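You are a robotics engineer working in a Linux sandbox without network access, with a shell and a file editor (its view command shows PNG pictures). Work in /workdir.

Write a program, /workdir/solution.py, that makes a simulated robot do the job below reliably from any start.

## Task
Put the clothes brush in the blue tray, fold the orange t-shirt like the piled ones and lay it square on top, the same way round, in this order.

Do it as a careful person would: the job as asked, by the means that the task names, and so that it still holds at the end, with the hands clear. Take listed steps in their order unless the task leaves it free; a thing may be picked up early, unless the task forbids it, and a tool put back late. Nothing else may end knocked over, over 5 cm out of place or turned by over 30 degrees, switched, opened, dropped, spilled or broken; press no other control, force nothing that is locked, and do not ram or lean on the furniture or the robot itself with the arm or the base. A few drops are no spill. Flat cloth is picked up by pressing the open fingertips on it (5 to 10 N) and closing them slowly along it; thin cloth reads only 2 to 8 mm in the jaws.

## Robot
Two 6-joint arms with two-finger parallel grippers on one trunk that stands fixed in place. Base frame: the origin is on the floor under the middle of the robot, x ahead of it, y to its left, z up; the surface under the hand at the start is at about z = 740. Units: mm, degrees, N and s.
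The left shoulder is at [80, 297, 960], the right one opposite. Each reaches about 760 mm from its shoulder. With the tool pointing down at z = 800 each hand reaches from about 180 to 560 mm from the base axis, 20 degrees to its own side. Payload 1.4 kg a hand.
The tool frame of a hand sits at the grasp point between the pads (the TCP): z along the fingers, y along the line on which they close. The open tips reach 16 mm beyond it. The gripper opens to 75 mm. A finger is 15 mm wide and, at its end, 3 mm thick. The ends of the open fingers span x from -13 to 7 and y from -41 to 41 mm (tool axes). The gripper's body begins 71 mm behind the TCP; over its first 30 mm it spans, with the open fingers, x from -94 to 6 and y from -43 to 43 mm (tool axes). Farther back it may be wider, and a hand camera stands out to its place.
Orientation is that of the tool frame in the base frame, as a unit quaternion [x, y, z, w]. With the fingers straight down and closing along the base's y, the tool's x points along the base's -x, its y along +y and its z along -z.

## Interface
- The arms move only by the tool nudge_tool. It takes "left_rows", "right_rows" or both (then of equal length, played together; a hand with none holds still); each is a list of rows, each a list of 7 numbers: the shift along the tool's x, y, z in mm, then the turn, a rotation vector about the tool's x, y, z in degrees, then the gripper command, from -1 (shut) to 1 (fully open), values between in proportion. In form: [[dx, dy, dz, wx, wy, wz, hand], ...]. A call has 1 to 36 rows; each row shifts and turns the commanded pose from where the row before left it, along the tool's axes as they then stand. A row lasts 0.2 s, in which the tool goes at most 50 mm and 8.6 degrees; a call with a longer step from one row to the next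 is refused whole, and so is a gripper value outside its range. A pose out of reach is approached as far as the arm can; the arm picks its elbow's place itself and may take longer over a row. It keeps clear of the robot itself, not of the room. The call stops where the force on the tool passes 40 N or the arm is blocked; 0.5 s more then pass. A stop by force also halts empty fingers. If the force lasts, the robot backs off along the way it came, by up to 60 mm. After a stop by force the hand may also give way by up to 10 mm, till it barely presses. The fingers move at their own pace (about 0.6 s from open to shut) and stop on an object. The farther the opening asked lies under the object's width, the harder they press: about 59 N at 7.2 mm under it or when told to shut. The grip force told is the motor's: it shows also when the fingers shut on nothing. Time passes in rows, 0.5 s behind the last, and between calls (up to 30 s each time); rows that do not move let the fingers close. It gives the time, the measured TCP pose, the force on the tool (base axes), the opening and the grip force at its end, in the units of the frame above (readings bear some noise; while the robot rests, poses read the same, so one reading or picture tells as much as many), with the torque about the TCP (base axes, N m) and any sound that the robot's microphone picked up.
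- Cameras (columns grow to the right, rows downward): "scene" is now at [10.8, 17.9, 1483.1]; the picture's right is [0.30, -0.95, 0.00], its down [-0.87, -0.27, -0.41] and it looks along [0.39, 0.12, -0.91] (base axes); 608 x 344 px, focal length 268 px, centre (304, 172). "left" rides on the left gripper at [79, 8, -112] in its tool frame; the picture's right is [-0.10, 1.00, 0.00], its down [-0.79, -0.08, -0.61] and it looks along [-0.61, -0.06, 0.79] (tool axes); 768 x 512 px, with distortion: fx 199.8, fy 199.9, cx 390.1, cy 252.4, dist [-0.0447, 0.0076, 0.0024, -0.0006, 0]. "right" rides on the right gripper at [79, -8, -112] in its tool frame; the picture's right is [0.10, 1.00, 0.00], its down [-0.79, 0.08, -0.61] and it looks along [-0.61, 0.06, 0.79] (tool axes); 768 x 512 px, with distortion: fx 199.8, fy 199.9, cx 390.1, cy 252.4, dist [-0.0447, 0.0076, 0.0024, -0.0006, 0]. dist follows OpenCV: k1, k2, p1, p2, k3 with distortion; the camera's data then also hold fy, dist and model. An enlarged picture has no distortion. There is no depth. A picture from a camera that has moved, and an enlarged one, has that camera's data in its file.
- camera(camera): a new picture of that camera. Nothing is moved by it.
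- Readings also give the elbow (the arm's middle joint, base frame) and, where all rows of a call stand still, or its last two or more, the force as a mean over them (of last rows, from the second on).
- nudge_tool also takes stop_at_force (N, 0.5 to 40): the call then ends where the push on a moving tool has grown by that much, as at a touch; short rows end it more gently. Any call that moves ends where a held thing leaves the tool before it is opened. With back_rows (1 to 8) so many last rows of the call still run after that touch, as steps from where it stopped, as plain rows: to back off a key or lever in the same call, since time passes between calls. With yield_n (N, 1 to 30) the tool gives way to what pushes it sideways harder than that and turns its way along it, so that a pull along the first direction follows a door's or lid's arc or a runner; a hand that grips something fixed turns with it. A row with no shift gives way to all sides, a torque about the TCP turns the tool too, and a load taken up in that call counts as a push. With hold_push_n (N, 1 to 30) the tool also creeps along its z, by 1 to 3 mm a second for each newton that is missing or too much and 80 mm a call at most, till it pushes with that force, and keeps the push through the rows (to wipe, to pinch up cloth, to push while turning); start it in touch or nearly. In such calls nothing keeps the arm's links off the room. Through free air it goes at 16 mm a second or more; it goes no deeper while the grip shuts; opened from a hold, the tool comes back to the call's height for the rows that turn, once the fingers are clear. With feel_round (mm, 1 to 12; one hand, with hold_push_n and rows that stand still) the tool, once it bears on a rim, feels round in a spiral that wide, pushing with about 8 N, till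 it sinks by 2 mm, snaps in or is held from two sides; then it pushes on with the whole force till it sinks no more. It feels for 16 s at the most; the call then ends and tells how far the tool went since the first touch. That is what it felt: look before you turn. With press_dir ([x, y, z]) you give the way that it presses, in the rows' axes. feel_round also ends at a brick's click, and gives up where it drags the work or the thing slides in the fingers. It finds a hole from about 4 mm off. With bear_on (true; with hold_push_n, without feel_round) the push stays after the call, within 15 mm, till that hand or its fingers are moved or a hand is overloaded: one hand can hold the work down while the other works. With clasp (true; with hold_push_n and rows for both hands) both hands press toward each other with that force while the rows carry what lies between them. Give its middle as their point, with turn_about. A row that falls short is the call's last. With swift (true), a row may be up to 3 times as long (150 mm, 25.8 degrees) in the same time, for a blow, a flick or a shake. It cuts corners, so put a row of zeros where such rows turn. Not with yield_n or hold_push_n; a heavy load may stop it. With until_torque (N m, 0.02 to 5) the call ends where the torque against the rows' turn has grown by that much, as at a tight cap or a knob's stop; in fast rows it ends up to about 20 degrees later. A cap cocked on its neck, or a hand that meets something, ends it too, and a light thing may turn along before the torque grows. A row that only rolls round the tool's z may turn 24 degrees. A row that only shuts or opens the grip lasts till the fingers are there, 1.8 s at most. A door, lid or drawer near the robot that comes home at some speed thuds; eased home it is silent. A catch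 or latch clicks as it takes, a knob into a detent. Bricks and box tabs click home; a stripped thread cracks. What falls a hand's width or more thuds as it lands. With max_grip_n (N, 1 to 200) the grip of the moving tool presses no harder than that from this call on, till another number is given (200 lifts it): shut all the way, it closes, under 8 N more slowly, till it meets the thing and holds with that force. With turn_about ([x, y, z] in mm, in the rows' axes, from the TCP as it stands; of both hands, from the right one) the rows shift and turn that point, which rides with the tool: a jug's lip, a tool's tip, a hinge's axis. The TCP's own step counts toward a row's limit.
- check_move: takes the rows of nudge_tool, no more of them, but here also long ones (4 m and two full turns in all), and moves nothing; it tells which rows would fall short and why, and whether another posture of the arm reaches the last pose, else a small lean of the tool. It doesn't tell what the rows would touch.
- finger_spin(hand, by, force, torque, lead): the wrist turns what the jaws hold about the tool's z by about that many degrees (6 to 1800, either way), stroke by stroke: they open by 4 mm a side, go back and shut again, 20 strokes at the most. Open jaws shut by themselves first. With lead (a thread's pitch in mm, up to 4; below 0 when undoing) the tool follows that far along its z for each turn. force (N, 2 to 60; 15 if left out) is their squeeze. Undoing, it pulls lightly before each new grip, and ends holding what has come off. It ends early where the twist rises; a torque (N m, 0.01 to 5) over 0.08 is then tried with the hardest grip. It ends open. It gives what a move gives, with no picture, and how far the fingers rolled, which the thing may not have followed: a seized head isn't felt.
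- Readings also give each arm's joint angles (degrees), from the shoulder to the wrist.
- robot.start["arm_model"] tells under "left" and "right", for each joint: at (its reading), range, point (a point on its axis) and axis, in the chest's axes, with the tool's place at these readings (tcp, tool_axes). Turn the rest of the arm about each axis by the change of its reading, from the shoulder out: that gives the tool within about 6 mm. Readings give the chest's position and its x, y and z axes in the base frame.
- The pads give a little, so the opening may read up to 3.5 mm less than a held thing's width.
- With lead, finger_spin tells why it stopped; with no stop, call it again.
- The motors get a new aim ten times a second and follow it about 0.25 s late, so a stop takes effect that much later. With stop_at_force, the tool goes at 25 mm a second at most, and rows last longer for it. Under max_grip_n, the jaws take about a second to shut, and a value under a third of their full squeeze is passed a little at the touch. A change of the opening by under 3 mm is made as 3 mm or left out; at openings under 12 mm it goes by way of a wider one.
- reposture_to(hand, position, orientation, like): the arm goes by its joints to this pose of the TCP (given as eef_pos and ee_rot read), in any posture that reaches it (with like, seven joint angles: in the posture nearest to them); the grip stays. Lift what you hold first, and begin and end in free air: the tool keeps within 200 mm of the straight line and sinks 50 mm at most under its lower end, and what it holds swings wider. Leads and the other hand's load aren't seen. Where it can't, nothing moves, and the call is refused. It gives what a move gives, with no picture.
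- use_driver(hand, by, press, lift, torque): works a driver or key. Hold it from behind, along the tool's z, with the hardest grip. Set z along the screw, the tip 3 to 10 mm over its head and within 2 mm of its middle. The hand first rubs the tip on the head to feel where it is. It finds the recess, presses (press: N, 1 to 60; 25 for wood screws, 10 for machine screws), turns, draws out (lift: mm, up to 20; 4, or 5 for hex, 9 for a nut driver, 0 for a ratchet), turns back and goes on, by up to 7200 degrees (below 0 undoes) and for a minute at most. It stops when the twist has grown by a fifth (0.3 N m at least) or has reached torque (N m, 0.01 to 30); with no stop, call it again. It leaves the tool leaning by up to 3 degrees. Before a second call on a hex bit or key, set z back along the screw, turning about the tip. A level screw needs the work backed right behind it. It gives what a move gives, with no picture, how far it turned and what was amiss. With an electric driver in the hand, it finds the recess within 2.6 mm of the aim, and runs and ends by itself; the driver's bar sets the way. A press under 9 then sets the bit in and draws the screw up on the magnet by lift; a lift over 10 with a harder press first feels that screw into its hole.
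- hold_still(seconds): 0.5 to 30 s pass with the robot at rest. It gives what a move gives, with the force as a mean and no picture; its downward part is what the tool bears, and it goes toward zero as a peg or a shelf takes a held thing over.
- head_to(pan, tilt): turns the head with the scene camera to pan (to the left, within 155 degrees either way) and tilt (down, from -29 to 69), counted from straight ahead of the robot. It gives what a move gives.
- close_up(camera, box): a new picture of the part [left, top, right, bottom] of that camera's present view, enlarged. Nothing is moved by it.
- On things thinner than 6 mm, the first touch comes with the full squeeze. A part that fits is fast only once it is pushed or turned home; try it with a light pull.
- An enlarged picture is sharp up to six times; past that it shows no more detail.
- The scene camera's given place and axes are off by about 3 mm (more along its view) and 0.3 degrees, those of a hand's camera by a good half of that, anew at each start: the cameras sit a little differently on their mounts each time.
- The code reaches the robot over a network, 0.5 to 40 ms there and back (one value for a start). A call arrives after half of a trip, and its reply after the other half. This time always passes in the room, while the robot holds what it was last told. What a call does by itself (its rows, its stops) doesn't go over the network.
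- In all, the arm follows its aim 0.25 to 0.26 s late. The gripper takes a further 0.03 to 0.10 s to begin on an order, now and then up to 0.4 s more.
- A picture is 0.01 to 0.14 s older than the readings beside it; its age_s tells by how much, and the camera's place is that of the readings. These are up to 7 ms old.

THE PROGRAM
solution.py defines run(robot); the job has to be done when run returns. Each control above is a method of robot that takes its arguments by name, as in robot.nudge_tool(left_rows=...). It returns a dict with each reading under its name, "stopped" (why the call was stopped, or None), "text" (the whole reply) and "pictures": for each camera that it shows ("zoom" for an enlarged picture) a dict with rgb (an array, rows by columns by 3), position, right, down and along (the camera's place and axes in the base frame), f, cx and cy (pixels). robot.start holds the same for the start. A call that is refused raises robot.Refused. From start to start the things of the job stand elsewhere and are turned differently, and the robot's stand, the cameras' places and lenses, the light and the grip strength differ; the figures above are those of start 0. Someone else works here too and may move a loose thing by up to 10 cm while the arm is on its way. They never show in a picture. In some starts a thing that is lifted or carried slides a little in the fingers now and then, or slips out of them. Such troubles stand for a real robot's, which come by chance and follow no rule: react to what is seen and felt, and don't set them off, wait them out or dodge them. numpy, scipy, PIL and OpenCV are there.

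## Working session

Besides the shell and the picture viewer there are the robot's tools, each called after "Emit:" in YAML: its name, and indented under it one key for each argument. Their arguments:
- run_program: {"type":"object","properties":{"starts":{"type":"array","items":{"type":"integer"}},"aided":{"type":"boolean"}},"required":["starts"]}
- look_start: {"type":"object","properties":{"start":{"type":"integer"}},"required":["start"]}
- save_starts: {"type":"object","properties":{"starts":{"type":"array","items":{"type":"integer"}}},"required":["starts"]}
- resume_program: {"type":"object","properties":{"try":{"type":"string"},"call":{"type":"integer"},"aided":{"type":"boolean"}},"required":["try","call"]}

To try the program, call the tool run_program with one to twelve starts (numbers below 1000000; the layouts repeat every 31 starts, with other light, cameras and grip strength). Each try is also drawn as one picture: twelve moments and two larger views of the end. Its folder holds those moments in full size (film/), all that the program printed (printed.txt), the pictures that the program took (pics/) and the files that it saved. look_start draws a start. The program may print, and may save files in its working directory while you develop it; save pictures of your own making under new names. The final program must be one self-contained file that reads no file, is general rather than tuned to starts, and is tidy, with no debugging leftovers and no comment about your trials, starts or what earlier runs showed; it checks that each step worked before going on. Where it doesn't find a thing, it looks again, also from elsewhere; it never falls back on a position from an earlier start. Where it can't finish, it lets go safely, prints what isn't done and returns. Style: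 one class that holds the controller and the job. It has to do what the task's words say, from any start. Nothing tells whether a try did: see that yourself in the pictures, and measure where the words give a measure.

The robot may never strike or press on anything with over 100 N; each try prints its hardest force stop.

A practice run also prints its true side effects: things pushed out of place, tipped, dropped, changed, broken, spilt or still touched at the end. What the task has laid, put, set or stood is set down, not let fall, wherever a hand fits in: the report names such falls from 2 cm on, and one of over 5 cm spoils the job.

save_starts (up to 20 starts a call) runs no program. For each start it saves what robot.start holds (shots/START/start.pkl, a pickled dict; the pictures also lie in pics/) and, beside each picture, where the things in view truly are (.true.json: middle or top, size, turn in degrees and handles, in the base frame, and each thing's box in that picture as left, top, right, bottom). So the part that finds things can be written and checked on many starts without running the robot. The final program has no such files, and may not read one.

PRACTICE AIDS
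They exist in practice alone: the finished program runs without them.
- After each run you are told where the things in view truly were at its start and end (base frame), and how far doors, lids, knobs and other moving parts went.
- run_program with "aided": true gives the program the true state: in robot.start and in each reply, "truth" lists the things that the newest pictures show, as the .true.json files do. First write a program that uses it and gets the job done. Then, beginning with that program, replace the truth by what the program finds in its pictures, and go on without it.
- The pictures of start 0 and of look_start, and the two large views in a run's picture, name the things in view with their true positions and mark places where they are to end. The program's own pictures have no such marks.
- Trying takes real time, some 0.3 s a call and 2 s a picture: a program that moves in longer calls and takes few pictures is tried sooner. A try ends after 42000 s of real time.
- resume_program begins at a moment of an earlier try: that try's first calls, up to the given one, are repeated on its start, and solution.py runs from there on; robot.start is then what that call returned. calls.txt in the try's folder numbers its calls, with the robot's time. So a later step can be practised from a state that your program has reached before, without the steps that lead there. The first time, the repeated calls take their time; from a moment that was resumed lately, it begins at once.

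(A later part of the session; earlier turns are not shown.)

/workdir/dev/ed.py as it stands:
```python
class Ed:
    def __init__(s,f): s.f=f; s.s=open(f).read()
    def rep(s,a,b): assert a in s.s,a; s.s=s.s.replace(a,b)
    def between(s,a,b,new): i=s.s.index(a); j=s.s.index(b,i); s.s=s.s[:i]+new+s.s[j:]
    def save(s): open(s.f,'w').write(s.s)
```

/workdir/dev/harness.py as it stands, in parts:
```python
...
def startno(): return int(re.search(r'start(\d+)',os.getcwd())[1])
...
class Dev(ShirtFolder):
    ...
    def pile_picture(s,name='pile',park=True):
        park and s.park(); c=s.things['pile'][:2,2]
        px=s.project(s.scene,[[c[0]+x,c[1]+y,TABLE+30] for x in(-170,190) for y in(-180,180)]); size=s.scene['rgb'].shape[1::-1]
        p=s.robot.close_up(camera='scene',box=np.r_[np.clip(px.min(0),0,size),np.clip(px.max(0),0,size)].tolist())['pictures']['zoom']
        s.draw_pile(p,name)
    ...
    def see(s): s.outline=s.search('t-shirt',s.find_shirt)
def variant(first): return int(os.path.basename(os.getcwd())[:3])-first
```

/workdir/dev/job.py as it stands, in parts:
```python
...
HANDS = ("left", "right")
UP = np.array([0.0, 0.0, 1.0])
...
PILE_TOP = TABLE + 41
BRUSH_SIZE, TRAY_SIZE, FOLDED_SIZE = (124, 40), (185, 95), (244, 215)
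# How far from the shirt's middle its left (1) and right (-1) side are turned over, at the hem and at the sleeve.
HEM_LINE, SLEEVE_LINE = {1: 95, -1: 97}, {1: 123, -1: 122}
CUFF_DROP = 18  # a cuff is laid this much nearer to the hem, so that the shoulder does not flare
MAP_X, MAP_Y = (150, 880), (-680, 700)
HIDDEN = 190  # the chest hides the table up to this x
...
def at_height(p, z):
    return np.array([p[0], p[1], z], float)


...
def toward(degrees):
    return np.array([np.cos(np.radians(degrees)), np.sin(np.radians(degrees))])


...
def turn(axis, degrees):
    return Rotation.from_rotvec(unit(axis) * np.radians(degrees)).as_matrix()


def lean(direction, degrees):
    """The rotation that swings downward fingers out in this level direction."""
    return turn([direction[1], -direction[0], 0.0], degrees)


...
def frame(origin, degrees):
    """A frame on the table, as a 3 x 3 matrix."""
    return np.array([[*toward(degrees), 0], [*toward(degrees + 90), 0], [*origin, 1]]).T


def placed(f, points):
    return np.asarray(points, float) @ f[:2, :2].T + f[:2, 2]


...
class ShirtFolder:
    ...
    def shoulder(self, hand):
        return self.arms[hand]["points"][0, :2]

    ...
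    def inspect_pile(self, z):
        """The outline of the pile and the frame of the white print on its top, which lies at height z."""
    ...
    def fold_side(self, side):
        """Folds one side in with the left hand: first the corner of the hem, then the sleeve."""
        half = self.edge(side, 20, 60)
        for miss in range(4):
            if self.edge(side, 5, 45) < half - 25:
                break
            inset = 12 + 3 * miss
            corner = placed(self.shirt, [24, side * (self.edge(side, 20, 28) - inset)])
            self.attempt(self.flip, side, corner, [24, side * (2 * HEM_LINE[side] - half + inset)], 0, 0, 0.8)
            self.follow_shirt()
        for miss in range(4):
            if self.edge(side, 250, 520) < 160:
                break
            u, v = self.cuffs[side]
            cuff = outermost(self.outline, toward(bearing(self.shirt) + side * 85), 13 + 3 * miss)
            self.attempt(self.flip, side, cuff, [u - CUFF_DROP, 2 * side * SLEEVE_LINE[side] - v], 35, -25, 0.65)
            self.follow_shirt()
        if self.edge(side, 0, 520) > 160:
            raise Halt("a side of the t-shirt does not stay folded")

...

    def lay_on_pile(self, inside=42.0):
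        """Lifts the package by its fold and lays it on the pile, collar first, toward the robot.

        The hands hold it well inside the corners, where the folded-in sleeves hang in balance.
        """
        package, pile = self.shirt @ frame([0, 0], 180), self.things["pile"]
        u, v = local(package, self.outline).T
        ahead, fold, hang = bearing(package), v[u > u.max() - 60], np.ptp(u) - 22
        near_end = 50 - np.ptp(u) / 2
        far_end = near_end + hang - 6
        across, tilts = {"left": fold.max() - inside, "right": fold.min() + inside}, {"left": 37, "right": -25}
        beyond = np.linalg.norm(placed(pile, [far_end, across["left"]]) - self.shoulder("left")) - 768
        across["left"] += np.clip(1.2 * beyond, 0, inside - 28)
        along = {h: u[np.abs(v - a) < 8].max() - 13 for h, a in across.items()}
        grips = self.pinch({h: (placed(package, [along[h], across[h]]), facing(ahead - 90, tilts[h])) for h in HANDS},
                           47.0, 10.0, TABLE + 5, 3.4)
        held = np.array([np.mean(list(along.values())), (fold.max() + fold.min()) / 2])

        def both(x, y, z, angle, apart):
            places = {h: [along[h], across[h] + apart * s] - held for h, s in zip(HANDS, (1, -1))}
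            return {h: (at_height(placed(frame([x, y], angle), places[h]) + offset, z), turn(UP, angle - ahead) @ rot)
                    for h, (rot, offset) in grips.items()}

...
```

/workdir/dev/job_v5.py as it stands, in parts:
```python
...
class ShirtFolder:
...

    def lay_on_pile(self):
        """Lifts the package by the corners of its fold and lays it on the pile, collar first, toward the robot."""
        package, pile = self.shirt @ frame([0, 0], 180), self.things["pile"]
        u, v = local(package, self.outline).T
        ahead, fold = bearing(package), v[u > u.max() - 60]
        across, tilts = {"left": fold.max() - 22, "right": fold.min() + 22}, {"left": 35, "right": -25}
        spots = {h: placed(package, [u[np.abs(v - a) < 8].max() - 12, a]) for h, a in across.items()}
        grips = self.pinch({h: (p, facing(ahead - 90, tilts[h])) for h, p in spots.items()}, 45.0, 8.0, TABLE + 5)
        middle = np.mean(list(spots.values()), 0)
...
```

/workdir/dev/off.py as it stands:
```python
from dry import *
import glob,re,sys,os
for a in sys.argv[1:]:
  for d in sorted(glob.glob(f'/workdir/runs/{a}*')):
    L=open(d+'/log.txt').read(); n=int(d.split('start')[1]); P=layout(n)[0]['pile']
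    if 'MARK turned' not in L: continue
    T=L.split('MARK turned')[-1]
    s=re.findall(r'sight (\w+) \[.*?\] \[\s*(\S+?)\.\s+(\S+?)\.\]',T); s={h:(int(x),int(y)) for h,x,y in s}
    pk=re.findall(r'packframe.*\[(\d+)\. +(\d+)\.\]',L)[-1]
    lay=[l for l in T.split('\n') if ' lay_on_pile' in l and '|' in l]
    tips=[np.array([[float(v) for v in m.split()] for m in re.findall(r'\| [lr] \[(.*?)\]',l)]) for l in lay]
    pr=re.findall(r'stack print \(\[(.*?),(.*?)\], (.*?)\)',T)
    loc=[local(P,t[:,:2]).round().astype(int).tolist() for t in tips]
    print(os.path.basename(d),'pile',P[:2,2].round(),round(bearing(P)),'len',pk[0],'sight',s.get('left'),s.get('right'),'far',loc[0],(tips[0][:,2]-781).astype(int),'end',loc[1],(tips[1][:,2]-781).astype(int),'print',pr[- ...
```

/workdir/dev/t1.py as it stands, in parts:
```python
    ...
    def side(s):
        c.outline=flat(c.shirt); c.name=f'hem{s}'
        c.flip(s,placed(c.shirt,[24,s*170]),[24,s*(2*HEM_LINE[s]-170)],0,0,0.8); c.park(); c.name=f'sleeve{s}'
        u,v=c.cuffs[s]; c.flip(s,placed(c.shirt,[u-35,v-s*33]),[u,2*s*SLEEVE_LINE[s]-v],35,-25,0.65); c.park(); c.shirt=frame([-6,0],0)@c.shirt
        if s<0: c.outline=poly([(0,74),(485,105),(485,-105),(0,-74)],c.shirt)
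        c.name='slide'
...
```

View /workdir/dev/t_hk.png

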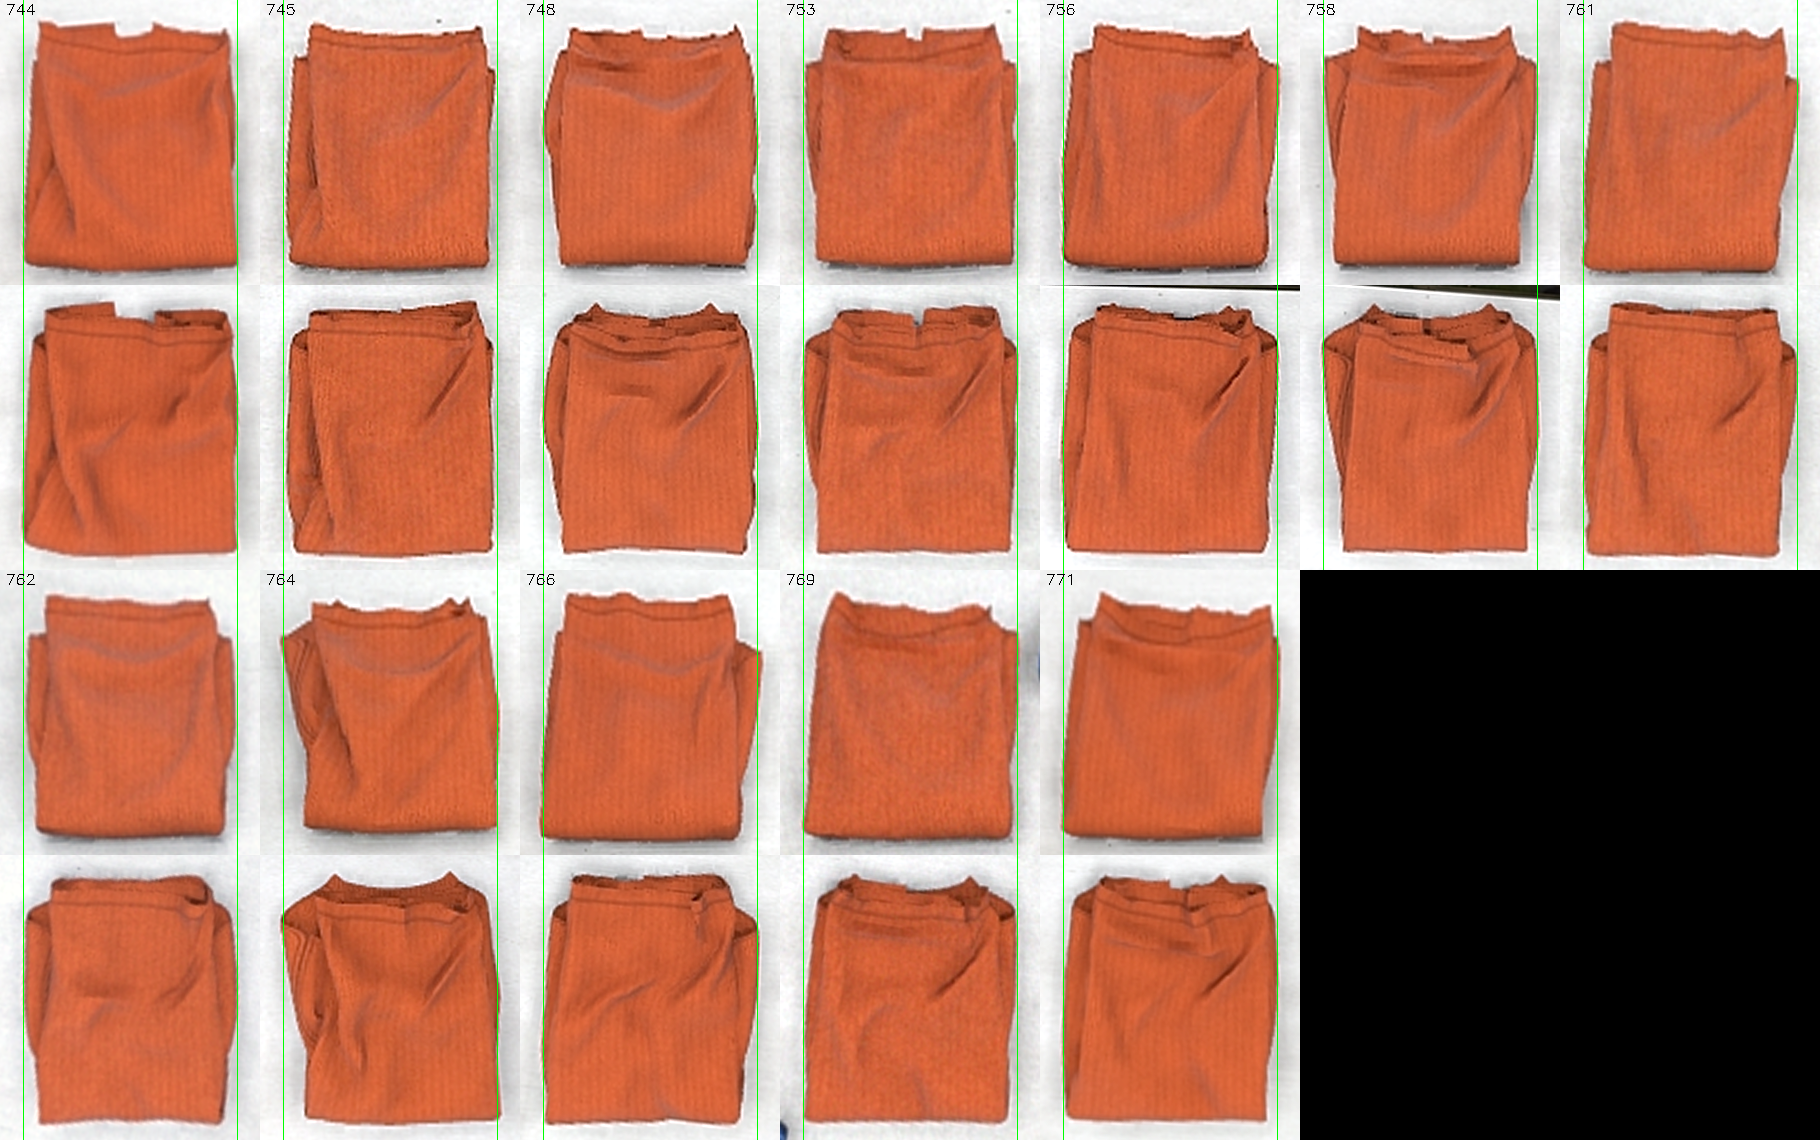

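```bash
cd /workdir/dev; python - <<'E'
from ed import Ed
e=Ed('job.py')
e.rep("MAP_X, MAP_Y =","TUCK, DEEPER = (0, 0), (0, 0)\nMAP_X, MAP_Y =")
e.rep('''{"left": fold.max() - inside, "right": fold.min() + inside}''','''{"left": fold.max() - inside - DEEPER[0], "right": fold.min() + inside + DEEPER[1]}''')
e.rep('''            return {h: (at_height(placed(frame([x, y], angle), places[h]) + offset, z), turn(UP, angle - ahead) @ rot)
''','''            tuck = {h: lean(toward(ahead - 90), s * t * np.clip((z - PILE_TOP - 25) / 80, 0, 1)) for h, s, t in zip(HANDS, (1, -1), TUCK)}
            return {h: (at_height(placed(frame([x, y], angle), places[h]) + offset, z), turn(UP, angle - ahead) @ tuck[h] @ rot)
''')
e.save()
E
grep -H "MARK turned" ../runs/058_start{771,756,748,758}/log.txt
cat > /workdir/solution.py <<'E'
import sys; sys.path.insert(0,'/workdir/dev')
from harness import *
def run(robot):
    st=startno(); c=Dev(robot,(f'058_start{st}','turned'))
    job.TUCK,job.DEEPER=[((0,0),(12,0)),((15,0),(0,0))][variant(59)%2]
    c.see(); c.lay_on_pile(); c.inspect_pile(PILE_TOP+12); c.pile_picture()
E
```

```text
../runs/058_start771/log.txt:MARK turned 108
../runs/058_start756/log.txt:MARK turned 102
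../runs/058_start748/log.txt:MARK turned 102
../runs/058_start758/log.txt:MARK turned 112
```

Emit:
resume_program:
  try: "058_start771"
  call: 108

```text
start 771: the program ran to its end; ended at 289 s after 18 calls; force stops 0; side effects: none; picture: runs/059_start771/film.png
truly, at the start (base frame, mm): clothes brush middle [264.0, -2.0, 757.0], turned -3.0 degrees; tee tray top [558.0, -204.0, 744.0], turned -64.0 degrees; orange t-shirt middle [454.0, 240.0, 742.0], its own corners (two of the hem, then the upper outer ends) [[204.0, 45.0, 742.0], [185.0, 409.0, 743.0], [567.0, 521.0, 743.0], [595.0, -27.0, 743.0]], the middle of its top edge [678.0, 252.0, 742.0], 100% lying open; folded club shirt middle [310.0, -253.0, 771.0], turned -90.0 degrees; folded club shirt middle [307.0, -262.0, 750.0], turned -93.0 degrees; blue tray middle [558.0, -204.0, 751.0], turned -64.0 degrees; paper tape roll middle [224.0, 560.0, 752.0], turned -90.0 degrees
truly, at the end (base frame, mm): clothes brush middle [555.0, -196.0, 763.0], turned -65.0 degrees; tee tray top [558.0, -204.0, 744.0], turned -64.0 degrees; orange t-shirt middle [294.0, -238.0, 793.0], its own corners (two of the hem, then the upper outer ends) [[368.0, -166.0, 788.0], [402.0, -298.0, 790.0], [323.0, -234.0, 787.0], [362.0, -197.0, 790.0]], the middle of its top edge [435.0, -272.0, 777.0], 32% lying open; paper tape roll middle [224.0, 560.0, 752.0], turned -90.0 degrees; remote middle [249.0, -620.0, 749.0], turned -10.0 degrees; preamp middle [389.0, -630.0, 751.0], turned -98.0 degrees; mailer left inner wall middle [306.0, -741.0, 741.0], turned to 0.0 degrees (shut 90.0, open 0.0); mailer left wall top middle [306.0, -775.0, 741.0], turned to 0.0 degrees (shut 90.0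, open 0.0); folded club shirt middle [309.0, -253.0, 771.0], turned -90.0 degrees; mailer left outer wall middle [306.0, -810.0, 741.0], turned to -0.0 degrees (shut 90.0, open 0.0); folded club shirt middle [307.0, -262.0, 750.0], turned -93.0 degrees; mailer left back ear middle [395.0, -819.0, 741.0], turned to 0.0 degrees (shut 90.0, open 0.0); mailer left front ear middle [217.0, -819.0, 741.0], turned to -0.0 degrees (shut 90.0, open 0.0); badge carton middle [614.0, -420.0, 770.0], turned -90.0 degrees; mailer left lid wing middle [486.0, -830.0, 741.0], turned to 0.0 degrees (shut 90.0, open 0.0)
truly, parts that move: mailer left inner wall turns from 90 (shut) to 0 (open) degrees: 0 at the start, 0 to 0 on the way, 0 at the end; mailer left wall top turns from 90 (shut) to 0 (open) degrees: 0 at the start, 0 to 0 on the way, 0 at the end; mailer left outer wall turns from 90 (shut) to 0 (open) degrees: -0 at the start, -0 to -0 on the way, -0 at the end; mailer left back ear turns from 90 (shut) to 0 (open) degrees: 0 at the start, 0 to 0 on the way, 0 at the end; mailer left front ear turns from 90 (shut) to 0 (open) degrees: -0 at the start, -0 to -0 on the way, -0 at the end; mailer left lid wing turns from 90 (shut) to 0 (open) degrees: 0 at the start, 0 to 0 on the way, 0 at the end
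```

Emit:
resume_program:
  try: "058_start771"
  call: 108

```text
start 771: the program ran to its end; ended at 282 s after 14 calls; force stops 0; side effects: none; picture: runs/060_start771/film.png
truly, at the start (base frame, mm): clothes brush middle [264.0, -2.0, 757.0], turned -3.0 degrees; tee tray top [558.0, -204.0, 744.0], turned -64.0 degrees; orange t-shirt middle [454.0, 240.0, 742.0], its own corners (two of the hem, then the upper outer ends) [[204.0, 45.0, 742.0], [185.0, 409.0, 743.0], [567.0, 521.0, 743.0], [595.0, -27.0, 743.0]], the middle of its top edge [678.0, 252.0, 742.0], 100% lying open; folded club shirt middle [310.0, -253.0, 771.0], turned -90.0 degrees; folded club shirt middle [307.0, -262.0, 750.0], turned -93.0 degrees; blue tray middle [558.0, -204.0, 751.0], turned -64.0 degrees; paper tape roll middle [224.0, 560.0, 752.0], turned -90.0 degrees
truly, at the end (base frame, mm): clothes brush middle [555.0, -196.0, 763.0], turned -65.0 degrees; tee tray top [558.0, -204.0, 744.0], turned -64.0 degrees; orange t-shirt middle [302.0, -235.0, 790.0], its own corners (two of the hem, then the upper outer ends) [[389.0, -168.0, 793.0], [405.0, -284.0, 789.0], [336.0, -216.0, 787.0], [399.0, -149.0, 784.0]], the middle of its top edge [432.0, -285.0, 780.0], 32% lying open; paper tape roll middle [224.0, 560.0, 752.0], turned -90.0 degrees; remote middle [249.0, -620.0, 749.0], turned -10.0 degrees; preamp middle [389.0, -630.0, 751.0], turned -98.0 degrees; mailer left inner wall middle [306.0, -741.0, 741.0], turned to 0.0 degrees (shut 90.0, open 0.0); mailer left wall top middle [306.0, -775.0, 741.0], turned to 0.0 degrees (shut 90.0, open 0.0); folded club shirt middle [309.0, -253.0, 771.0], turned -90.0 degrees; folded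 club shirt middle [307.0, -262.0, 750.0], turned -93.0 degrees; mailer left outer wall middle [306.0, -810.0, 741.0], turned to -0.0 degrees (shut 90.0, open 0.0); mailer left back ear middle [395.0, -819.0, 741.0], turned to 0.0 degrees (shut 90.0, open 0.0); mailer left front ear middle [217.0, -819.0, 741.0], turned to -0.0 degrees (shut 90.0, open 0.0); badge carton middle [614.0, -420.0, 770.0], turned -90.0 degrees; mailer left lid wing middle [486.0, -830.0, 741.0], turned to 0.0 degrees (shut 90.0, open 0.0)
truly, parts that move: mailer left inner wall turns from 90 (shut) to 0 (open) degrees: 0 at the start, 0 to 0 on the way, 0 at the end; mailer left wall top turns from 90 (shut) to 0 (open) degrees: 0 at the start, 0 to 0 on the way, 0 at the end; mailer left outer wall turns from 90 (shut) to 0 (open) degrees: -0 at the start, -0 to -0 on the way, -0 at the end; mailer left back ear turns from 90 (shut) to 0 (open) degrees: 0 at the start, 0 to 0 on the way, 0 at the end; mailer left front ear turns from 90 (shut) to 0 (open) degrees: -0 at the start, -0 to -0 on the way, -0 at the end; mailer left lid wing turns from 90 (shut) to 0 (open) degrees: 0 at the start, 0 to 0 on the way, 0 at the end
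```

Emit:
resume_program:
  try: "058_start756"
  call: 102

```text
start 756: the program ran to its end; ended at 268 s after 14 calls; force stops 0; side effects: none; picture: runs/061_start756/film.png
truly, at the start (base frame, mm): clothes brush middle [362.0, -49.0, 757.0], turned 12.0 degrees; tee tray top [700.0, -183.0, 744.0], turned -103.0 degrees; orange t-shirt middle [554.0, 290.0, 742.0], its own corners (two of the hem, then the upper outer ends) [[304.0, 95.0, 742.0], [285.0, 459.0, 743.0], [667.0, 571.0, 743.0], [695.0, 23.0, 743.0]], the middle of its top edge [778.0, 302.0, 742.0], 100% lying open; folded club shirt middle [419.0, -221.0, 771.0], turned -87.0 degrees; folded club shirt middle [419.0, -227.0, 750.0], turned -89.0 degrees; blue tray middle [700.0, -183.0, 751.0], turned -103.0 degrees
truly, at the end (base frame, mm): clothes brush middle [710.0, -164.0, 761.0], turned -105.0 degrees; tee tray top [697.0, -183.0, 744.0], turned -103.0 degrees; orange t-shirt middle [413.0, -216.0, 795.0], its own corners (two of the hem, then the upper outer ends) [[515.0, -201.0, 789.0], [513.0, -234.0, 794.0], [462.0, -184.0, 803.0], [483.0, -216.0, 805.0]], the middle of its top edge [537.0, -210.0, 780.0], 28% lying open; paper tape roll middle [324.0, 610.0, 752.0], turned -90.0 degrees; remote middle [349.0, -570.0, 749.0], turned -10.0 degrees; preamp middle [489.0, -580.0, 751.0], turned -98.0 degrees; mailer left inner wall middle [406.0, -691.0, 741.0], turned to 0.0 degrees (shut 90.0, open 0.0); mailer left wall top middle [406.0, -725.0, 741.0], turned to 0.0 degrees (shut 90.0, open 0.0); mailer left front ear middle [317.0, -769.0, 741.0], turned to -0.0 degrees (shut 90.0, open 0.0); mailer left outer wall middle [406.0, -760.0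, 741.0], turned to -0.0 degrees (shut 90.0, open 0.0); mailer left back ear middle [495.0, -769.0, 741.0], turned to 0.0 degrees (shut 90.0, open 0.0); folded club shirt middle [418.0, -221.0, 771.0], turned -87.0 degrees; folded club shirt middle [419.0, -227.0, 750.0], turned -89.0 degrees; mailer front wall middle [316.0, -890.0, 741.0], turned to 0.0 degrees (shut 90.0, open 0.0); mailer middle [406.0, -890.0, 741.0], turned -90.0 degrees; mailer left lid wing middle [586.0, -780.0, 741.0], turned to 0.0 degrees (shut 90.0, open 0.0)
truly, parts that move: mailer left inner wall turns from 90 (shut) to 0 (open) degrees: 0 at the start, 0 to 0 on the way, 0 at the end; mailer left wall top turns from 90 (shut) to 0 (open) degrees: 0 at the start, 0 to 0 on the way, 0 at the end; mailer left outer wall turns from 90 (shut) to 0 (open) degrees: -0 at the start, -0 to -0 on the way, -0 at the end; mailer left back ear turns from 90 (shut) to 0 (open) degrees: 0 at the start, 0 to 0 on the way, 0 at the end; mailer left lid wing turns from 90 (shut) to 0 (open) degrees: 0 at the start, 0 to 0 on the way, 0 at the end; mailer back wall turns from 90 (shut) to 0 (open) degrees: -0 at the start, -0 to -0 on the way, -0 at the end; mailer left front ear turns from 90 (shut) to 0 (open) degrees: -0 at the start, -0 to -0 on the way, -0 at the end; mailer front wall turns from 90 (shut) to 0 (open) degrees: 0 at the start, 0 to 0 on the way, 0 at the end
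```

Emit:
resume_program:
  try: "058_start756"
  call: 102

```text
start 756: the program ran to its end; ended at 273 s after 14 calls; force stops 0; side effects: none; picture: runs/062_start756/film.png
truly, at the start (base frame, mm): clothes brush middle [362.0, -49.0, 757.0], turned 12.0 degrees; tee tray top [700.0, -183.0, 744.0], turned -103.0 degrees; orange t-shirt middle [554.0, 290.0, 742.0], its own corners (two of the hem, then the upper outer ends) [[304.0, 95.0, 742.0], [285.0, 459.0, 743.0], [667.0, 571.0, 743.0], [695.0, 23.0, 743.0]], the middle of its top edge [778.0, 302.0, 742.0], 100% lying open; folded club shirt middle [419.0, -221.0, 771.0], turned -87.0 degrees; folded club shirt middle [419.0, -227.0, 750.0], turned -89.0 degrees; blue tray middle [700.0, -183.0, 751.0], turned -103.0 degrees
truly, at the end (base frame, mm): clothes brush middle [710.0, -164.0, 761.0], turned -105.0 degrees; tee tray top [697.0, -183.0, 744.0], turned -103.0 degrees; orange t-shirt middle [406.0, -213.0, 793.0], its own corners (two of the hem, then the upper outer ends) [[509.0, -175.0, 791.0], [506.0, -226.0, 794.0], [447.0, -185.0, 798.0], [477.0, -216.0, 792.0]], the middle of its top edge [532.0, -201.0, 783.0], 29% lying open; paper tape roll middle [324.0, 610.0, 752.0], turned -90.0 degrees; remote middle [349.0, -570.0, 749.0], turned -10.0 degrees; preamp middle [489.0, -580.0, 751.0], turned -98.0 degrees; mailer left inner wall middle [406.0, -691.0, 741.0], turned to 0.0 degrees (shut 90.0, open 0.0); mailer left wall top middle [406.0, -725.0, 741.0], turned to 0.0 degrees (shut 90.0, open 0.0); mailer left front ear middle [317.0, -769.0, 741.0], turned to -0.0 degrees (shut 90.0, open 0.0); mailer left outer wall middle [406.0, -760.0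, 741.0], turned to -0.0 degrees (shut 90.0, open 0.0); mailer left back ear middle [495.0, -769.0, 741.0], turned to 0.0 degrees (shut 90.0, open 0.0); folded club shirt middle [418.0, -221.0, 771.0], turned -87.0 degrees; folded club shirt middle [419.0, -227.0, 750.0], turned -89.0 degrees; mailer front wall middle [316.0, -890.0, 741.0], turned to 0.0 degrees (shut 90.0, open 0.0); mailer middle [406.0, -890.0, 741.0], turned -90.0 degrees; mailer left lid wing middle [586.0, -780.0, 741.0], turned to 0.0 degrees (shut 90.0, open 0.0)
truly, parts that move: mailer left inner wall turns from 90 (shut) to 0 (open) degrees: 0 at the start, 0 to 0 on the way, 0 at the end; mailer left wall top turns from 90 (shut) to 0 (open) degrees: 0 at the start, 0 to 0 on the way, 0 at the end; mailer left front ear turns from 90 (shut) to 0 (open) degrees: -0 at the start, -0 to -0 on the way, -0 at the end; mailer left outer wall turns from 90 (shut) to 0 (open) degrees: -0 at the start, -0 to -0 on the way, -0 at the end; mailer left back ear turns from 90 (shut) to 0 (open) degrees: 0 at the start, 0 to 0 on the way, 0 at the end; mailer front wall turns from 90 (shut) to 0 (open) degrees: 0 at the start, 0 to 0 on the way, 0 at the end; mailer left lid wing turns from 90 (shut) to 0 (open) degrees: 0 at the start, 0 to 0 on the way, 0 at the end
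```

```bash
cd /workdir/dev; python fin.py 058_start771 059 060 058_start756 061 062; python off.py 058_start771 058_start756 | cut -c10-; for r in 058_start771 059* 060* 058_start756 061* 062*; do grep -h "gather\|lay_on_pile" ../runs/$r/log.txt | tail -4 | head -2 | cut -c1-170; done
```

```text
771 pile [ 310. -253.] 0 len 240 sight (-6, 13) (-11, 1) far [[127, 74], [127, -58]] [245 242] end [[-81, 66], [-80, -64]] [40 26] print ('-1.0', ' -3.0', '-0.6')
756 pile [ 419. -221.] 3 len 247 sight (-8, 11) (-12, -3) far [[136, 75], [137, -57]] [253 250] end [[-69, 64], [-74, -63]] [37 29] print ('-9.0', ' 10.0', '-2.2')
115 [261.4/2181] gather  | l [463 131 751] z[ 0.01 -0.63 -0.78] F[0 0 8] w3.8 | r [469   6 745] z[-0.04  0.31 -0.95] F[-1 -1  9] w8.8
116 [267.7/2341] lay_on_pile  | l [ 437 -179 1026] z[ 0.15 -0.77 -0.61] F[0 1 0] w3.8 | r [ 437 -311 1023] z[ 0.07  0.29 -0.95] F[ 1  0 -1] w8.0
119 [269.9/234] gather  | l [451 116 749] z[-0.01 -0.62 -0.78] F[-1  0 12] w7.7
120 [276.1/296] lay_on_pile  | l [ 431 -192 1030] z[ 0.17 -0.79 -0.6 ] F[-1  2  0] w7.0 | r [ 436 -312 1019] z[ 0.06  0.29 -0.96] F[2 0 0] w5.9
115 [262.1/149] gather  | l [461 130 750] z[ 0.01 -0.63 -0.78] F[0 0 9] w7.3 | r [470   5 745] z[-0.04  0.31 -0.95] F[ 1 -1  9] w5.9
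116 [268.4/215] lay_on_pile  | l [ 438 -180 1022] z[ 0.04 -0.83 -0.55] F[ 2 -2  0] w3.8 | r [ 437 -312 1020] z[ 0.06  0.29 -0.95] F[-1  2 -2] w5.9
109 [253.7/2329] gather  | l [487 151 756] z[ 0.   -0.62 -0.78] F[-1  1 10] w8.9 | r [485  23 745] z[-0.08  0.32 -0.94] F[-1 -1  9] w6.9
110 [259.9/2476] lay_on_pile  | l [ 551 -139 1034] z[ 0.33 -0.8  -0.5 ] F[-5  3 -2] w5.0 | r [ 559 -271 1031] z[ 0.3   0.3  -0.91] F[-4  2 -3] w6.3
109 [248.8/283] gather  | l [490 136 756] z[ 0.01 -0.62 -0.79] F[ 1  0 10] w7.3 | r [487  22 745] z[-0.08  0.31 -0.95] F[-3 -1  9] w5.6
110 [255.0/377] lay_on_pile  | l [ 553 -154 1034] z[ 0.34 -0.81 -0.47] F[-4  4 -2] w6.6 | r [ 560 -271 1031] z[ 0.3   0.29 -0.91] F[-2  2 -3] w5.6
109 [248.9/210] gather  | l [489 151 756] z[ 0.01 -0.62 -0.79] F[ 0 -1 10] w6.3 | r [485  23 745] z[-0.07  0.31 -0.95] F[-1  0  9] w5.3
110 [255.1/288] lay_on_pile  | l [ 552 -141 1034] z[ 0.22 -0.88 -0.43] F[-2  2  0] w4.6 | r [ 557 -271 1032] z[ 0.29  0.3  -0.91] F[-4  3 -4] w5.3
```

View /workdir/dev/t.png

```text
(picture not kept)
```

```bash
cd /workdir/dev; python row.py 058 771,756,748,758,744,769,745,766 'move_shirt$' 430 770 -60 220 0.8 8; cp t.png t1.png; python row.py 053 713,714,716,717,718,727,739,736 'move_shirt$' 430 770 -60 220 0.8 8; python -c "
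import cv2,numpy as np; cv2.imwrite('t.png',np.vstack([cv2.imread('t1.png'),cv2.imread('t.png')]))"
```

```text
(no output)
```

View /workdir/dev/t.png

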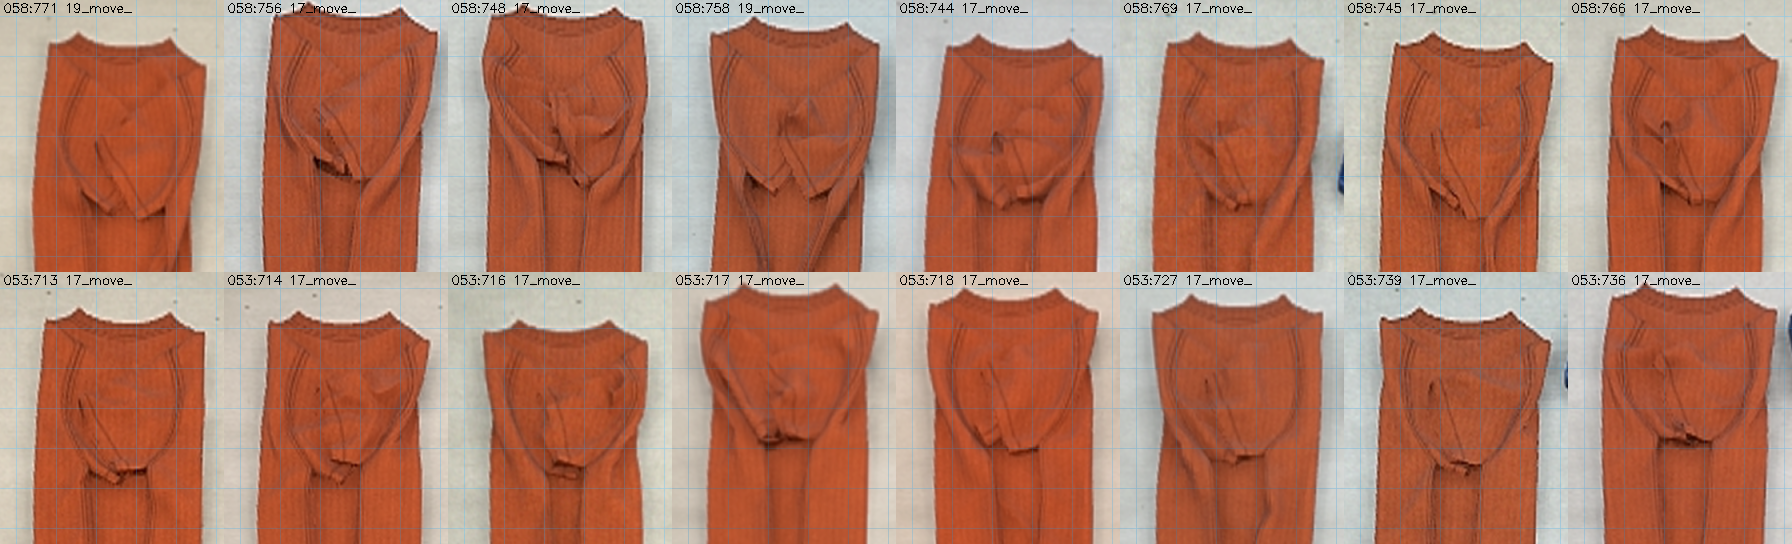

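```bash
cd /workdir/dev; cp job_v11.py job.py; python e2.py; python - <<'E'
from ed import Ed
e=Ed('job.py')
e.rep('''# How far from the shirt's middle its left (1) and right (-1) side are turned over, at the hem and at the sleeve.
HEM_LINE, SLEEVE_LINE = {1: 95, -1: 97}, {1: 119, -1: 121}
''','''HEM_LINE, SLEEVE_LINE = 96, 117  # how far from the shirt's middle its sides are turned over
''')
e.rep("HEM_LINE[side]","HEM_LINE"); e.rep("SLEEVE_LINE[side]","SLEEVE_LINE")
e.rep('"""Folds one side in with the left hand: first the corner of the hem, then the sleeve."""','"""Folds the left (1) or right (-1) side in: first the corner of the hem, then the sleeve."""')
e.rep("def lay_on_pile(self, inside=42.0):","def lay_on_pile(self):")
e.between('''        across, tilts = {"left": fold.max() - inside''','''        along = {h: u[np.abs(v - a) < 8].max() - 13''','''        across, tilts = {"left": fold.max() - 47, "right": fold.min() + 42}, {"left": 37, "right": -25}

        # At full stretch the left hand leans over and swings the cloth to the right, so the aim is moved left.
        stretch = np.linalg.norm(placed(pile, [far_end, across["left"]]) - self.shoulder("left"))
        pile = pile @ frame([0, np.clip((stretch - 705) / 8, 0, 7)], 0)
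        across["left"] += np.clip(1.2 * (stretch - 774), 0, 19)
''')
e.save()
E
diff job_v11.py job.py | head -120; awk 'length>120{print FILENAME": "FNR": "length}' job.py; python t1.py 16 18 21 2 9 20 0 1 3 27 47 49 2>&1 | tail -30
```

```text
22,23c22
< # How far from the shirt's middle its left (1) and right (-1) side are turned over, at the hem and at the sleeve.
< HEM_LINE, SLEEVE_LINE = {1: 95, -1: 97}, {1: 119, -1: 121}
---
> HEM_LINE, SLEEVE_LINE = 96, 117  # how far from the shirt's middle its sides are turned over
854c853
<         """Folds one side in with the left hand: first the corner of the hem, then the sleeve."""
---
>         """Folds the left (1) or right (-1) side in: first the corner of the hem, then the sleeve."""
861c860
<             self.attempt(self.flip, side, corner, [24, side * (2 * HEM_LINE[side] - half + inset)], 0, 0, 0.8)
---
>             self.attempt(self.flip, side, corner, [24, side * (2 * HEM_LINE - half + inset)], 0, 0, 0.8)
868c867
<             self.attempt(self.flip, side, cuff, [u, 2 * side * SLEEVE_LINE[side] - v], 35, -25, 0.65)
---
>             self.attempt(self.flip, side, cuff, [u, 2 * side * SLEEVE_LINE - v], 35, -25, 0.65)
953,964c952,959
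<     def measure_package(self, expected):
<         """Sets the frame of the folded shirt: its middle, with u running from the straight fold to the collar."""
<         box, options = box_of(self.outline)[0], []
<         for quarter in range(4):
<             f = box @ frame([0, 0], 90 * quarter)
<             u, v = local(f, self.outline).T
<             spots = np.linspace(v.min(), v.max(), 21)[2:-2]
<             near, far = (np.array([pick(u[np.abs(v - s) < 3]) for s in spots]) for pick in (np.min, np.max))
<             line = np.polyfit(spots, near, 1)
<             doubt = np.std(near - np.polyval(line, spots)) - np.std(far) / 3 + abs(wrapped(bearing(f) - expected)) / 8
<             options.append((doubt, f @ frame([0, 0], -np.degrees(line[0]))))
<         f = min(options, key=lambda o: o[0])[1]
---
>     def measure_package(self, ahead):
>         """Sets the frame of the folded shirt, whose collar points about this way: its middle, square to the fold."""
>         box = box_of(self.outline, ahead)[0]
>         u, v = local(box, self.outline).T
>         spots = np.linspace(v.min(), v.max(), 21)[2:-2]
>         near = np.array([u[np.abs(v - s) < 3].min() for s in spots])
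>         on_fold = near < np.median(near) + 14
>         f = box @ frame([0, 0], -np.degrees(np.polyfit(spots[on_fold], near[on_fold], 1)[0]))
967a963,973
>     def follow_package(self, expected):
>         """Looks at the folded shirt, and finds the way it points by laying its last outline on the new one."""
>         before, self.outline = self.outline, self.search("t-shirt", self.find_shirt)
>         tree, options = cKDTree(self.outline), []
>         for quarter in range(4):
>             box = box_of(self.outline, expected + 90 * quarter)[0]
>             motion = register(before, self.outline, box @ np.linalg.inv(self.shirt))
>             misfit = tree.query(placed(motion, before))[0].mean()
>             options.append((misfit + abs(wrapped(bearing(box) - expected)) / 75, bearing(box)))
>         self.measure_package(min(options)[1])
> 
973c979
<         expected = bearing(self.shirt)
---
>         self.measure_package(bearing(self.shirt))
975d980
<             self.measure_package(expected)
989c994
<             self.outline, expected = self.search("t-shirt", self.find_shirt), bearing(self.shirt) + stroke * grip
---
>             self.follow_package(bearing(self.shirt) + stroke * grip)
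992c997
<     def lay_on_pile(self, inside=42.0):
---
>     def lay_on_pile(self):
1002,1004c1007,1012
<         across, tilts = {"left": fold.max() - inside, "right": fold.min() + inside}, {"left": 37, "right": -25}
<         beyond = np.linalg.norm(placed(pile, [far_end, across["left"]]) - self.shoulder("left")) - 768
<         across["left"] += np.clip(1.2 * beyond, 0, inside - 28)
---
>         across, tilts = {"left": fold.max() - 47, "right": fold.min() + 42}, {"left": 37, "right": -25}
> 
>         # At full stretch the left hand leans over and swings the cloth to the right, so the aim is moved left.
>         stretch = np.linalg.norm(placed(pile, [far_end, across["left"]]) - self.shoulder("left"))
>         pile = pile @ frame([0, np.clip((stretch - 705) / 8, 0, 7)], 0)
>         across["left"] += np.clip(1.2 * (stretch - 774), 0, 19)
16 [234.  58.] [ 366. -425.]
Traceback (most recent call last):
  File "/workdir/dev/t1.py", line 19, in <module>
    c.follow_shirt=follow; c.fold_side=side; c.fold_in_half=half; c.fold_shirt()
                                                                  ~~~~~~~~~~~~^^
  File "/workdir/dev/job.py", line 810, in fold_shirt
    self.fold_side(1)
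    ~~~~~~~~~~~~~~^^^
  File "/workdir/dev/t1.py", line 13, in side
    c.flip(s,placed(c.shirt,[24,s*170]),[24,s*(2*HEM_LINE[s]-170)],0,0,0.8); c.park(); c.name=f'sleeve{s}'
                                                 ~~~~~~~~^^^
TypeError: 'int' object is not subscriptable
```

```bash
cd /workdir/dev; sed -i 's/HEM_LINE\[s\]/HEM_LINE/; s/SLEEVE_LINE\[s\]/SLEEVE_LINE/' t1.py; python t1.py 16 18 21 2 9 20 0 1 3 27 47 49 2>&1 | tail -30; for s in 771 758; do echo == $s; sed -n '/^cal right/,/MARK flat/p' ../runs/058_start$s/log.txt | cut -c1-175 | grep -v '^ *!'; done
```

```text
16 [234.  58.] [ 366. -425.]
18 [240.  56.] [ 356. -413.]
21 [244. 177.] [ 370. -341.]
2 [194.  77.] [ 304. -424.]
9 [194. 127.] [ 307. -395.]
20 [194. 127.] [ 316. -389.]
0 [194. 227.] [ 323. -282.]
1 [194. 177.] [ 310. -307.]
3 [194. 127.] [ 322. -346.]
27 [194. 227.] [ 310. -253.]
47 [234.  58.] [ 366. -425.]
   errors [[-1.0, 0.0, -2.0, -7.0, -5.0, -3.0], [-1.0, 2.0, -1.0, -0.0, 4.0, 5.0]]
   carry170 lay_on_pile: rows 38 room 71 miss 30 dR 84/30 jump 27
   carry170 lay_on_pile: rows 23 room 85 miss 30 dR 86/30 jump 23
   carry185 lay_on_pile: rows 39 room 73 miss 30 dR 84/28 jump 25
   carry185 lay_on_pile: rows 22 room 85 miss 30 dR 86/28 jump 23
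49 [240.  56.] [ 356. -413.]
   errors [[1.0, 2.0, 0.0, -5.0, 0.0, 0.0], [1.0, -0.0, -0.0, -2.0, 3.0, 5.0]]
== 771
cal right 1.0 [255, 232, 222, 239, 232] [0.4, 0.3, 0.2, 4.7, 1.0, 2.4] [18.0, 0.0, 0.0]
28 [44.0/37] park  | r [ 313 -540  939] z[ 0.05 -0.04 -1.  ] F[ 0 -1 -1] w74.9
things {'brush': ([265.0, 1.0], -2.7, [124.0, 39.0]), 'tray': ([557.0, -201.0], -64.1, [189.0, 100.0]), 'pile': ([306.0, -255.0], 0.5, [241.0, 209.0])}
30 [50.3/42] move_brush  | r [267   3 800] z[-0.05  0.01 -1.  ] F[-1 -1  0] w74.9
32 [52.3/44] move_brush  | r [267   4 751] z[-0.05  0.01 -1.  ] F[0 0 2] w74.9
33 [54.1/46] move_brush  | r [267   4 751] z[-0.05  0.01 -1.  ] F[0 1 2] w39.2
34 [55.9/48] move_brush  | r [263  -2 814] z[-0.07 -0.01 -1.  ] F[-2 -3 -1] w40.2
35 [57.0/55] move_brush stopped in row 1 (right hand): the held thing left the tool; the commanded pose is now the measured one | r [274   0 821] z[-0.06  0.   -1.  ] F[0 0 1]
SETBACK move_brush stopped in row 1 (right hand): the held thing left the tool; the commanded pose is now the measured one
36 [59.1/56] release  | r [276  -2 920] z[-0.08 -0.02 -1.  ] F[-1 -2 -2] w60.2
37 [63.3/59] park  | r [ 317 -542  943] z[ 0.05 -0.04 -1.  ] F[ 3 -2  1] w74.9
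38 [64.0/60] park REPOSTURE  | r [ 316 -541  941] z[ 0.05 -0.04 -1.  ] F[ 5 -4  2] w74.9
things {'brush': ([266.0, 28.0], 9.5, [128.0, 28.0]), 'tray': ([557.0, -201.0], -64.2, [189.0, 100.0]), 'pile': ([306.0, -255.0], 0.5, [241.0, 209.0])}
40 [70.4/64] move_brush  | r [269  28 799] z[-0.06 -0.   -1.  ] F[0 0 0] w74.9
42 [72.4/68] move_brush  | r [269  30 752] z[-0.06 -0.   -1.  ] F[-1 -1  1] w74.9
43 [73.9/74] move_brush  | r [268  28 749] z[-0.06 -0.01 -1.  ] F[0 0 2] w33.6
44 [75.7/83] move_brush  | r [266  24 810] z[-0.07 -0.03 -1.  ] F[ 0  0 -2] w33.6
45 [78.5/89] move_brush  | r [ 562 -200  822] z[ 0.01  0.   -1.  ] F[2 0 0] w33.6
47 [80.6/94] move_brush  | r [ 561 -200  753] z[ 0.01  0.   -1.  ] F[0 1 0] w33.6
48 [83.1/96] release  | r [ 559 -200  847] z[ 0.01  0.   -1.  ] F[2 1 0] w53.5
49 [86.2/98] park  | r [ 315 -541  941] z[ 0.05 -0.04 -1.  ] F[ 5 -4  1] w74.5
things {'brush': ([560.0, -193.0], -68.1, [126.0, 18.0]), 'tray': ([557.0, -201.0], -64.0, [189.0, 99.0]), 'pile': ([306.0, -255.0], 0.5, [241.0, 209.0])}
MARK flat 50
== 758
cal right 1.0 [148, 214, 269, 204, 203] [-0.2, 0.2, 0.0, 2.4, -0.6, 0.3] [11.0, -4.0, 0.0]
28 [42.6/38] park  | r [ 311 -554  939] z[ 0.1  -0.06 -0.99] F[-2  3 -2] w75.1
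things {'brush': ([361.0, 25.0], 30.7, [125.0, 39.0]), 'tray': ([633.0, -170.0], 84.7, [186.0, 107.0]), 'pile': ([416.0, -222.0], 1.1, [247.0, 208.0])}
30 [48.3/42] move_brush  | r [362  26 799] z[ 0.    0.02 -1.  ] F[1 1 2] w75.1
32 [50.4/43] move_brush  | r [363  28 752] z[ 0.01  0.02 -1.  ] F[ 0 -1  2] w75.1
33 [51.9/45] move_brush  | r [363  28 751] z[ 0.01  0.02 -1.  ] F[1 0 4] w39.2
34 [53.6/47] move_brush  | r [357  20 808] z[-0.02 -0.01 -1.  ] F[-4 -4 -2] w39.2
35 [55.1/49] move_brush stopped in row 5 (right hand): the held thing left the tool; the commanded pose is now the measured one | r [416 -19 823] z[ 0.02  0.02 -1.  ] F[ 1  0 
SETBACK move_brush stopped in row 5 (right hand): the held thing left the tool; the commanded pose is now the measured one
36 [57.3/51] release  | r [416 -20 928] z[ 0.04  0.03 -1.  ] F[2 2 1] w59.9
37 [61.3/53] park  | r [ 316 -555  941] z[ 0.1  -0.05 -0.99] F[ 3 -3  1] w75.1
38 [62.0/54] park REPOSTURE  | r [ 315 -554  941] z[ 0.1  -0.05 -0.99] F[ 2 -3  1] w75.1
things {'brush': ([416.0, 3.0], 10.6, [126.0, 39.0]), 'tray': ([633.0, -171.0], 84.6, [186.0, 107.0]), 'pile': ([416.0, -222.0], 1.1, [247.0, 208.0])}
40 [67.3/57] move_brush  | r [418   6 802] z[ 0.01  0.02 -1.  ] F[1 1 0] w75.1
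42 [69.3/59] move_brush  | r [418   6 754] z[ 0.01  0.02 -1.  ] F[ 0 -1  1] w75.1
43 [71.0/61] move_brush  | r [418   5 753] z[ 0.01  0.02 -1.  ] F[-1  0  3] w39.2
44 [72.8/64] move_brush  | r [413   0 808] z[-0.02 -0.01 -1.  ] F[-1 -1 -2] w39.2
45 [76.4/69] move_brush  | r [ 639 -169  823] z[ 0.22  0.03 -0.98] F[-6 -1  0] w39.2
47 [78.5/72] move_brush  | r [ 643 -167  761] z[ 0.2   0.04 -0.98] F[-8 -1  2] w39.2
48 [81.7/77] release  | r [ 627 -169  837] z[ 0.18  0.03 -0.98] F[11  1  0] w54.2
49 [85.3/79] park  | r [ 317 -557  942] z[ 0.11 -0.06 -0.99] F[ 2 -1  0] w75.1
things {'brush': ([648.0, -156.0], 81.0, [121.0, 48.0]), 'tray': ([632.0, -170.0], 84.7, [185.0, 106.0]), 'pile': ([416.0, -222.0], 1.1, [247.0, 208.0])}
MARK flat 50
```

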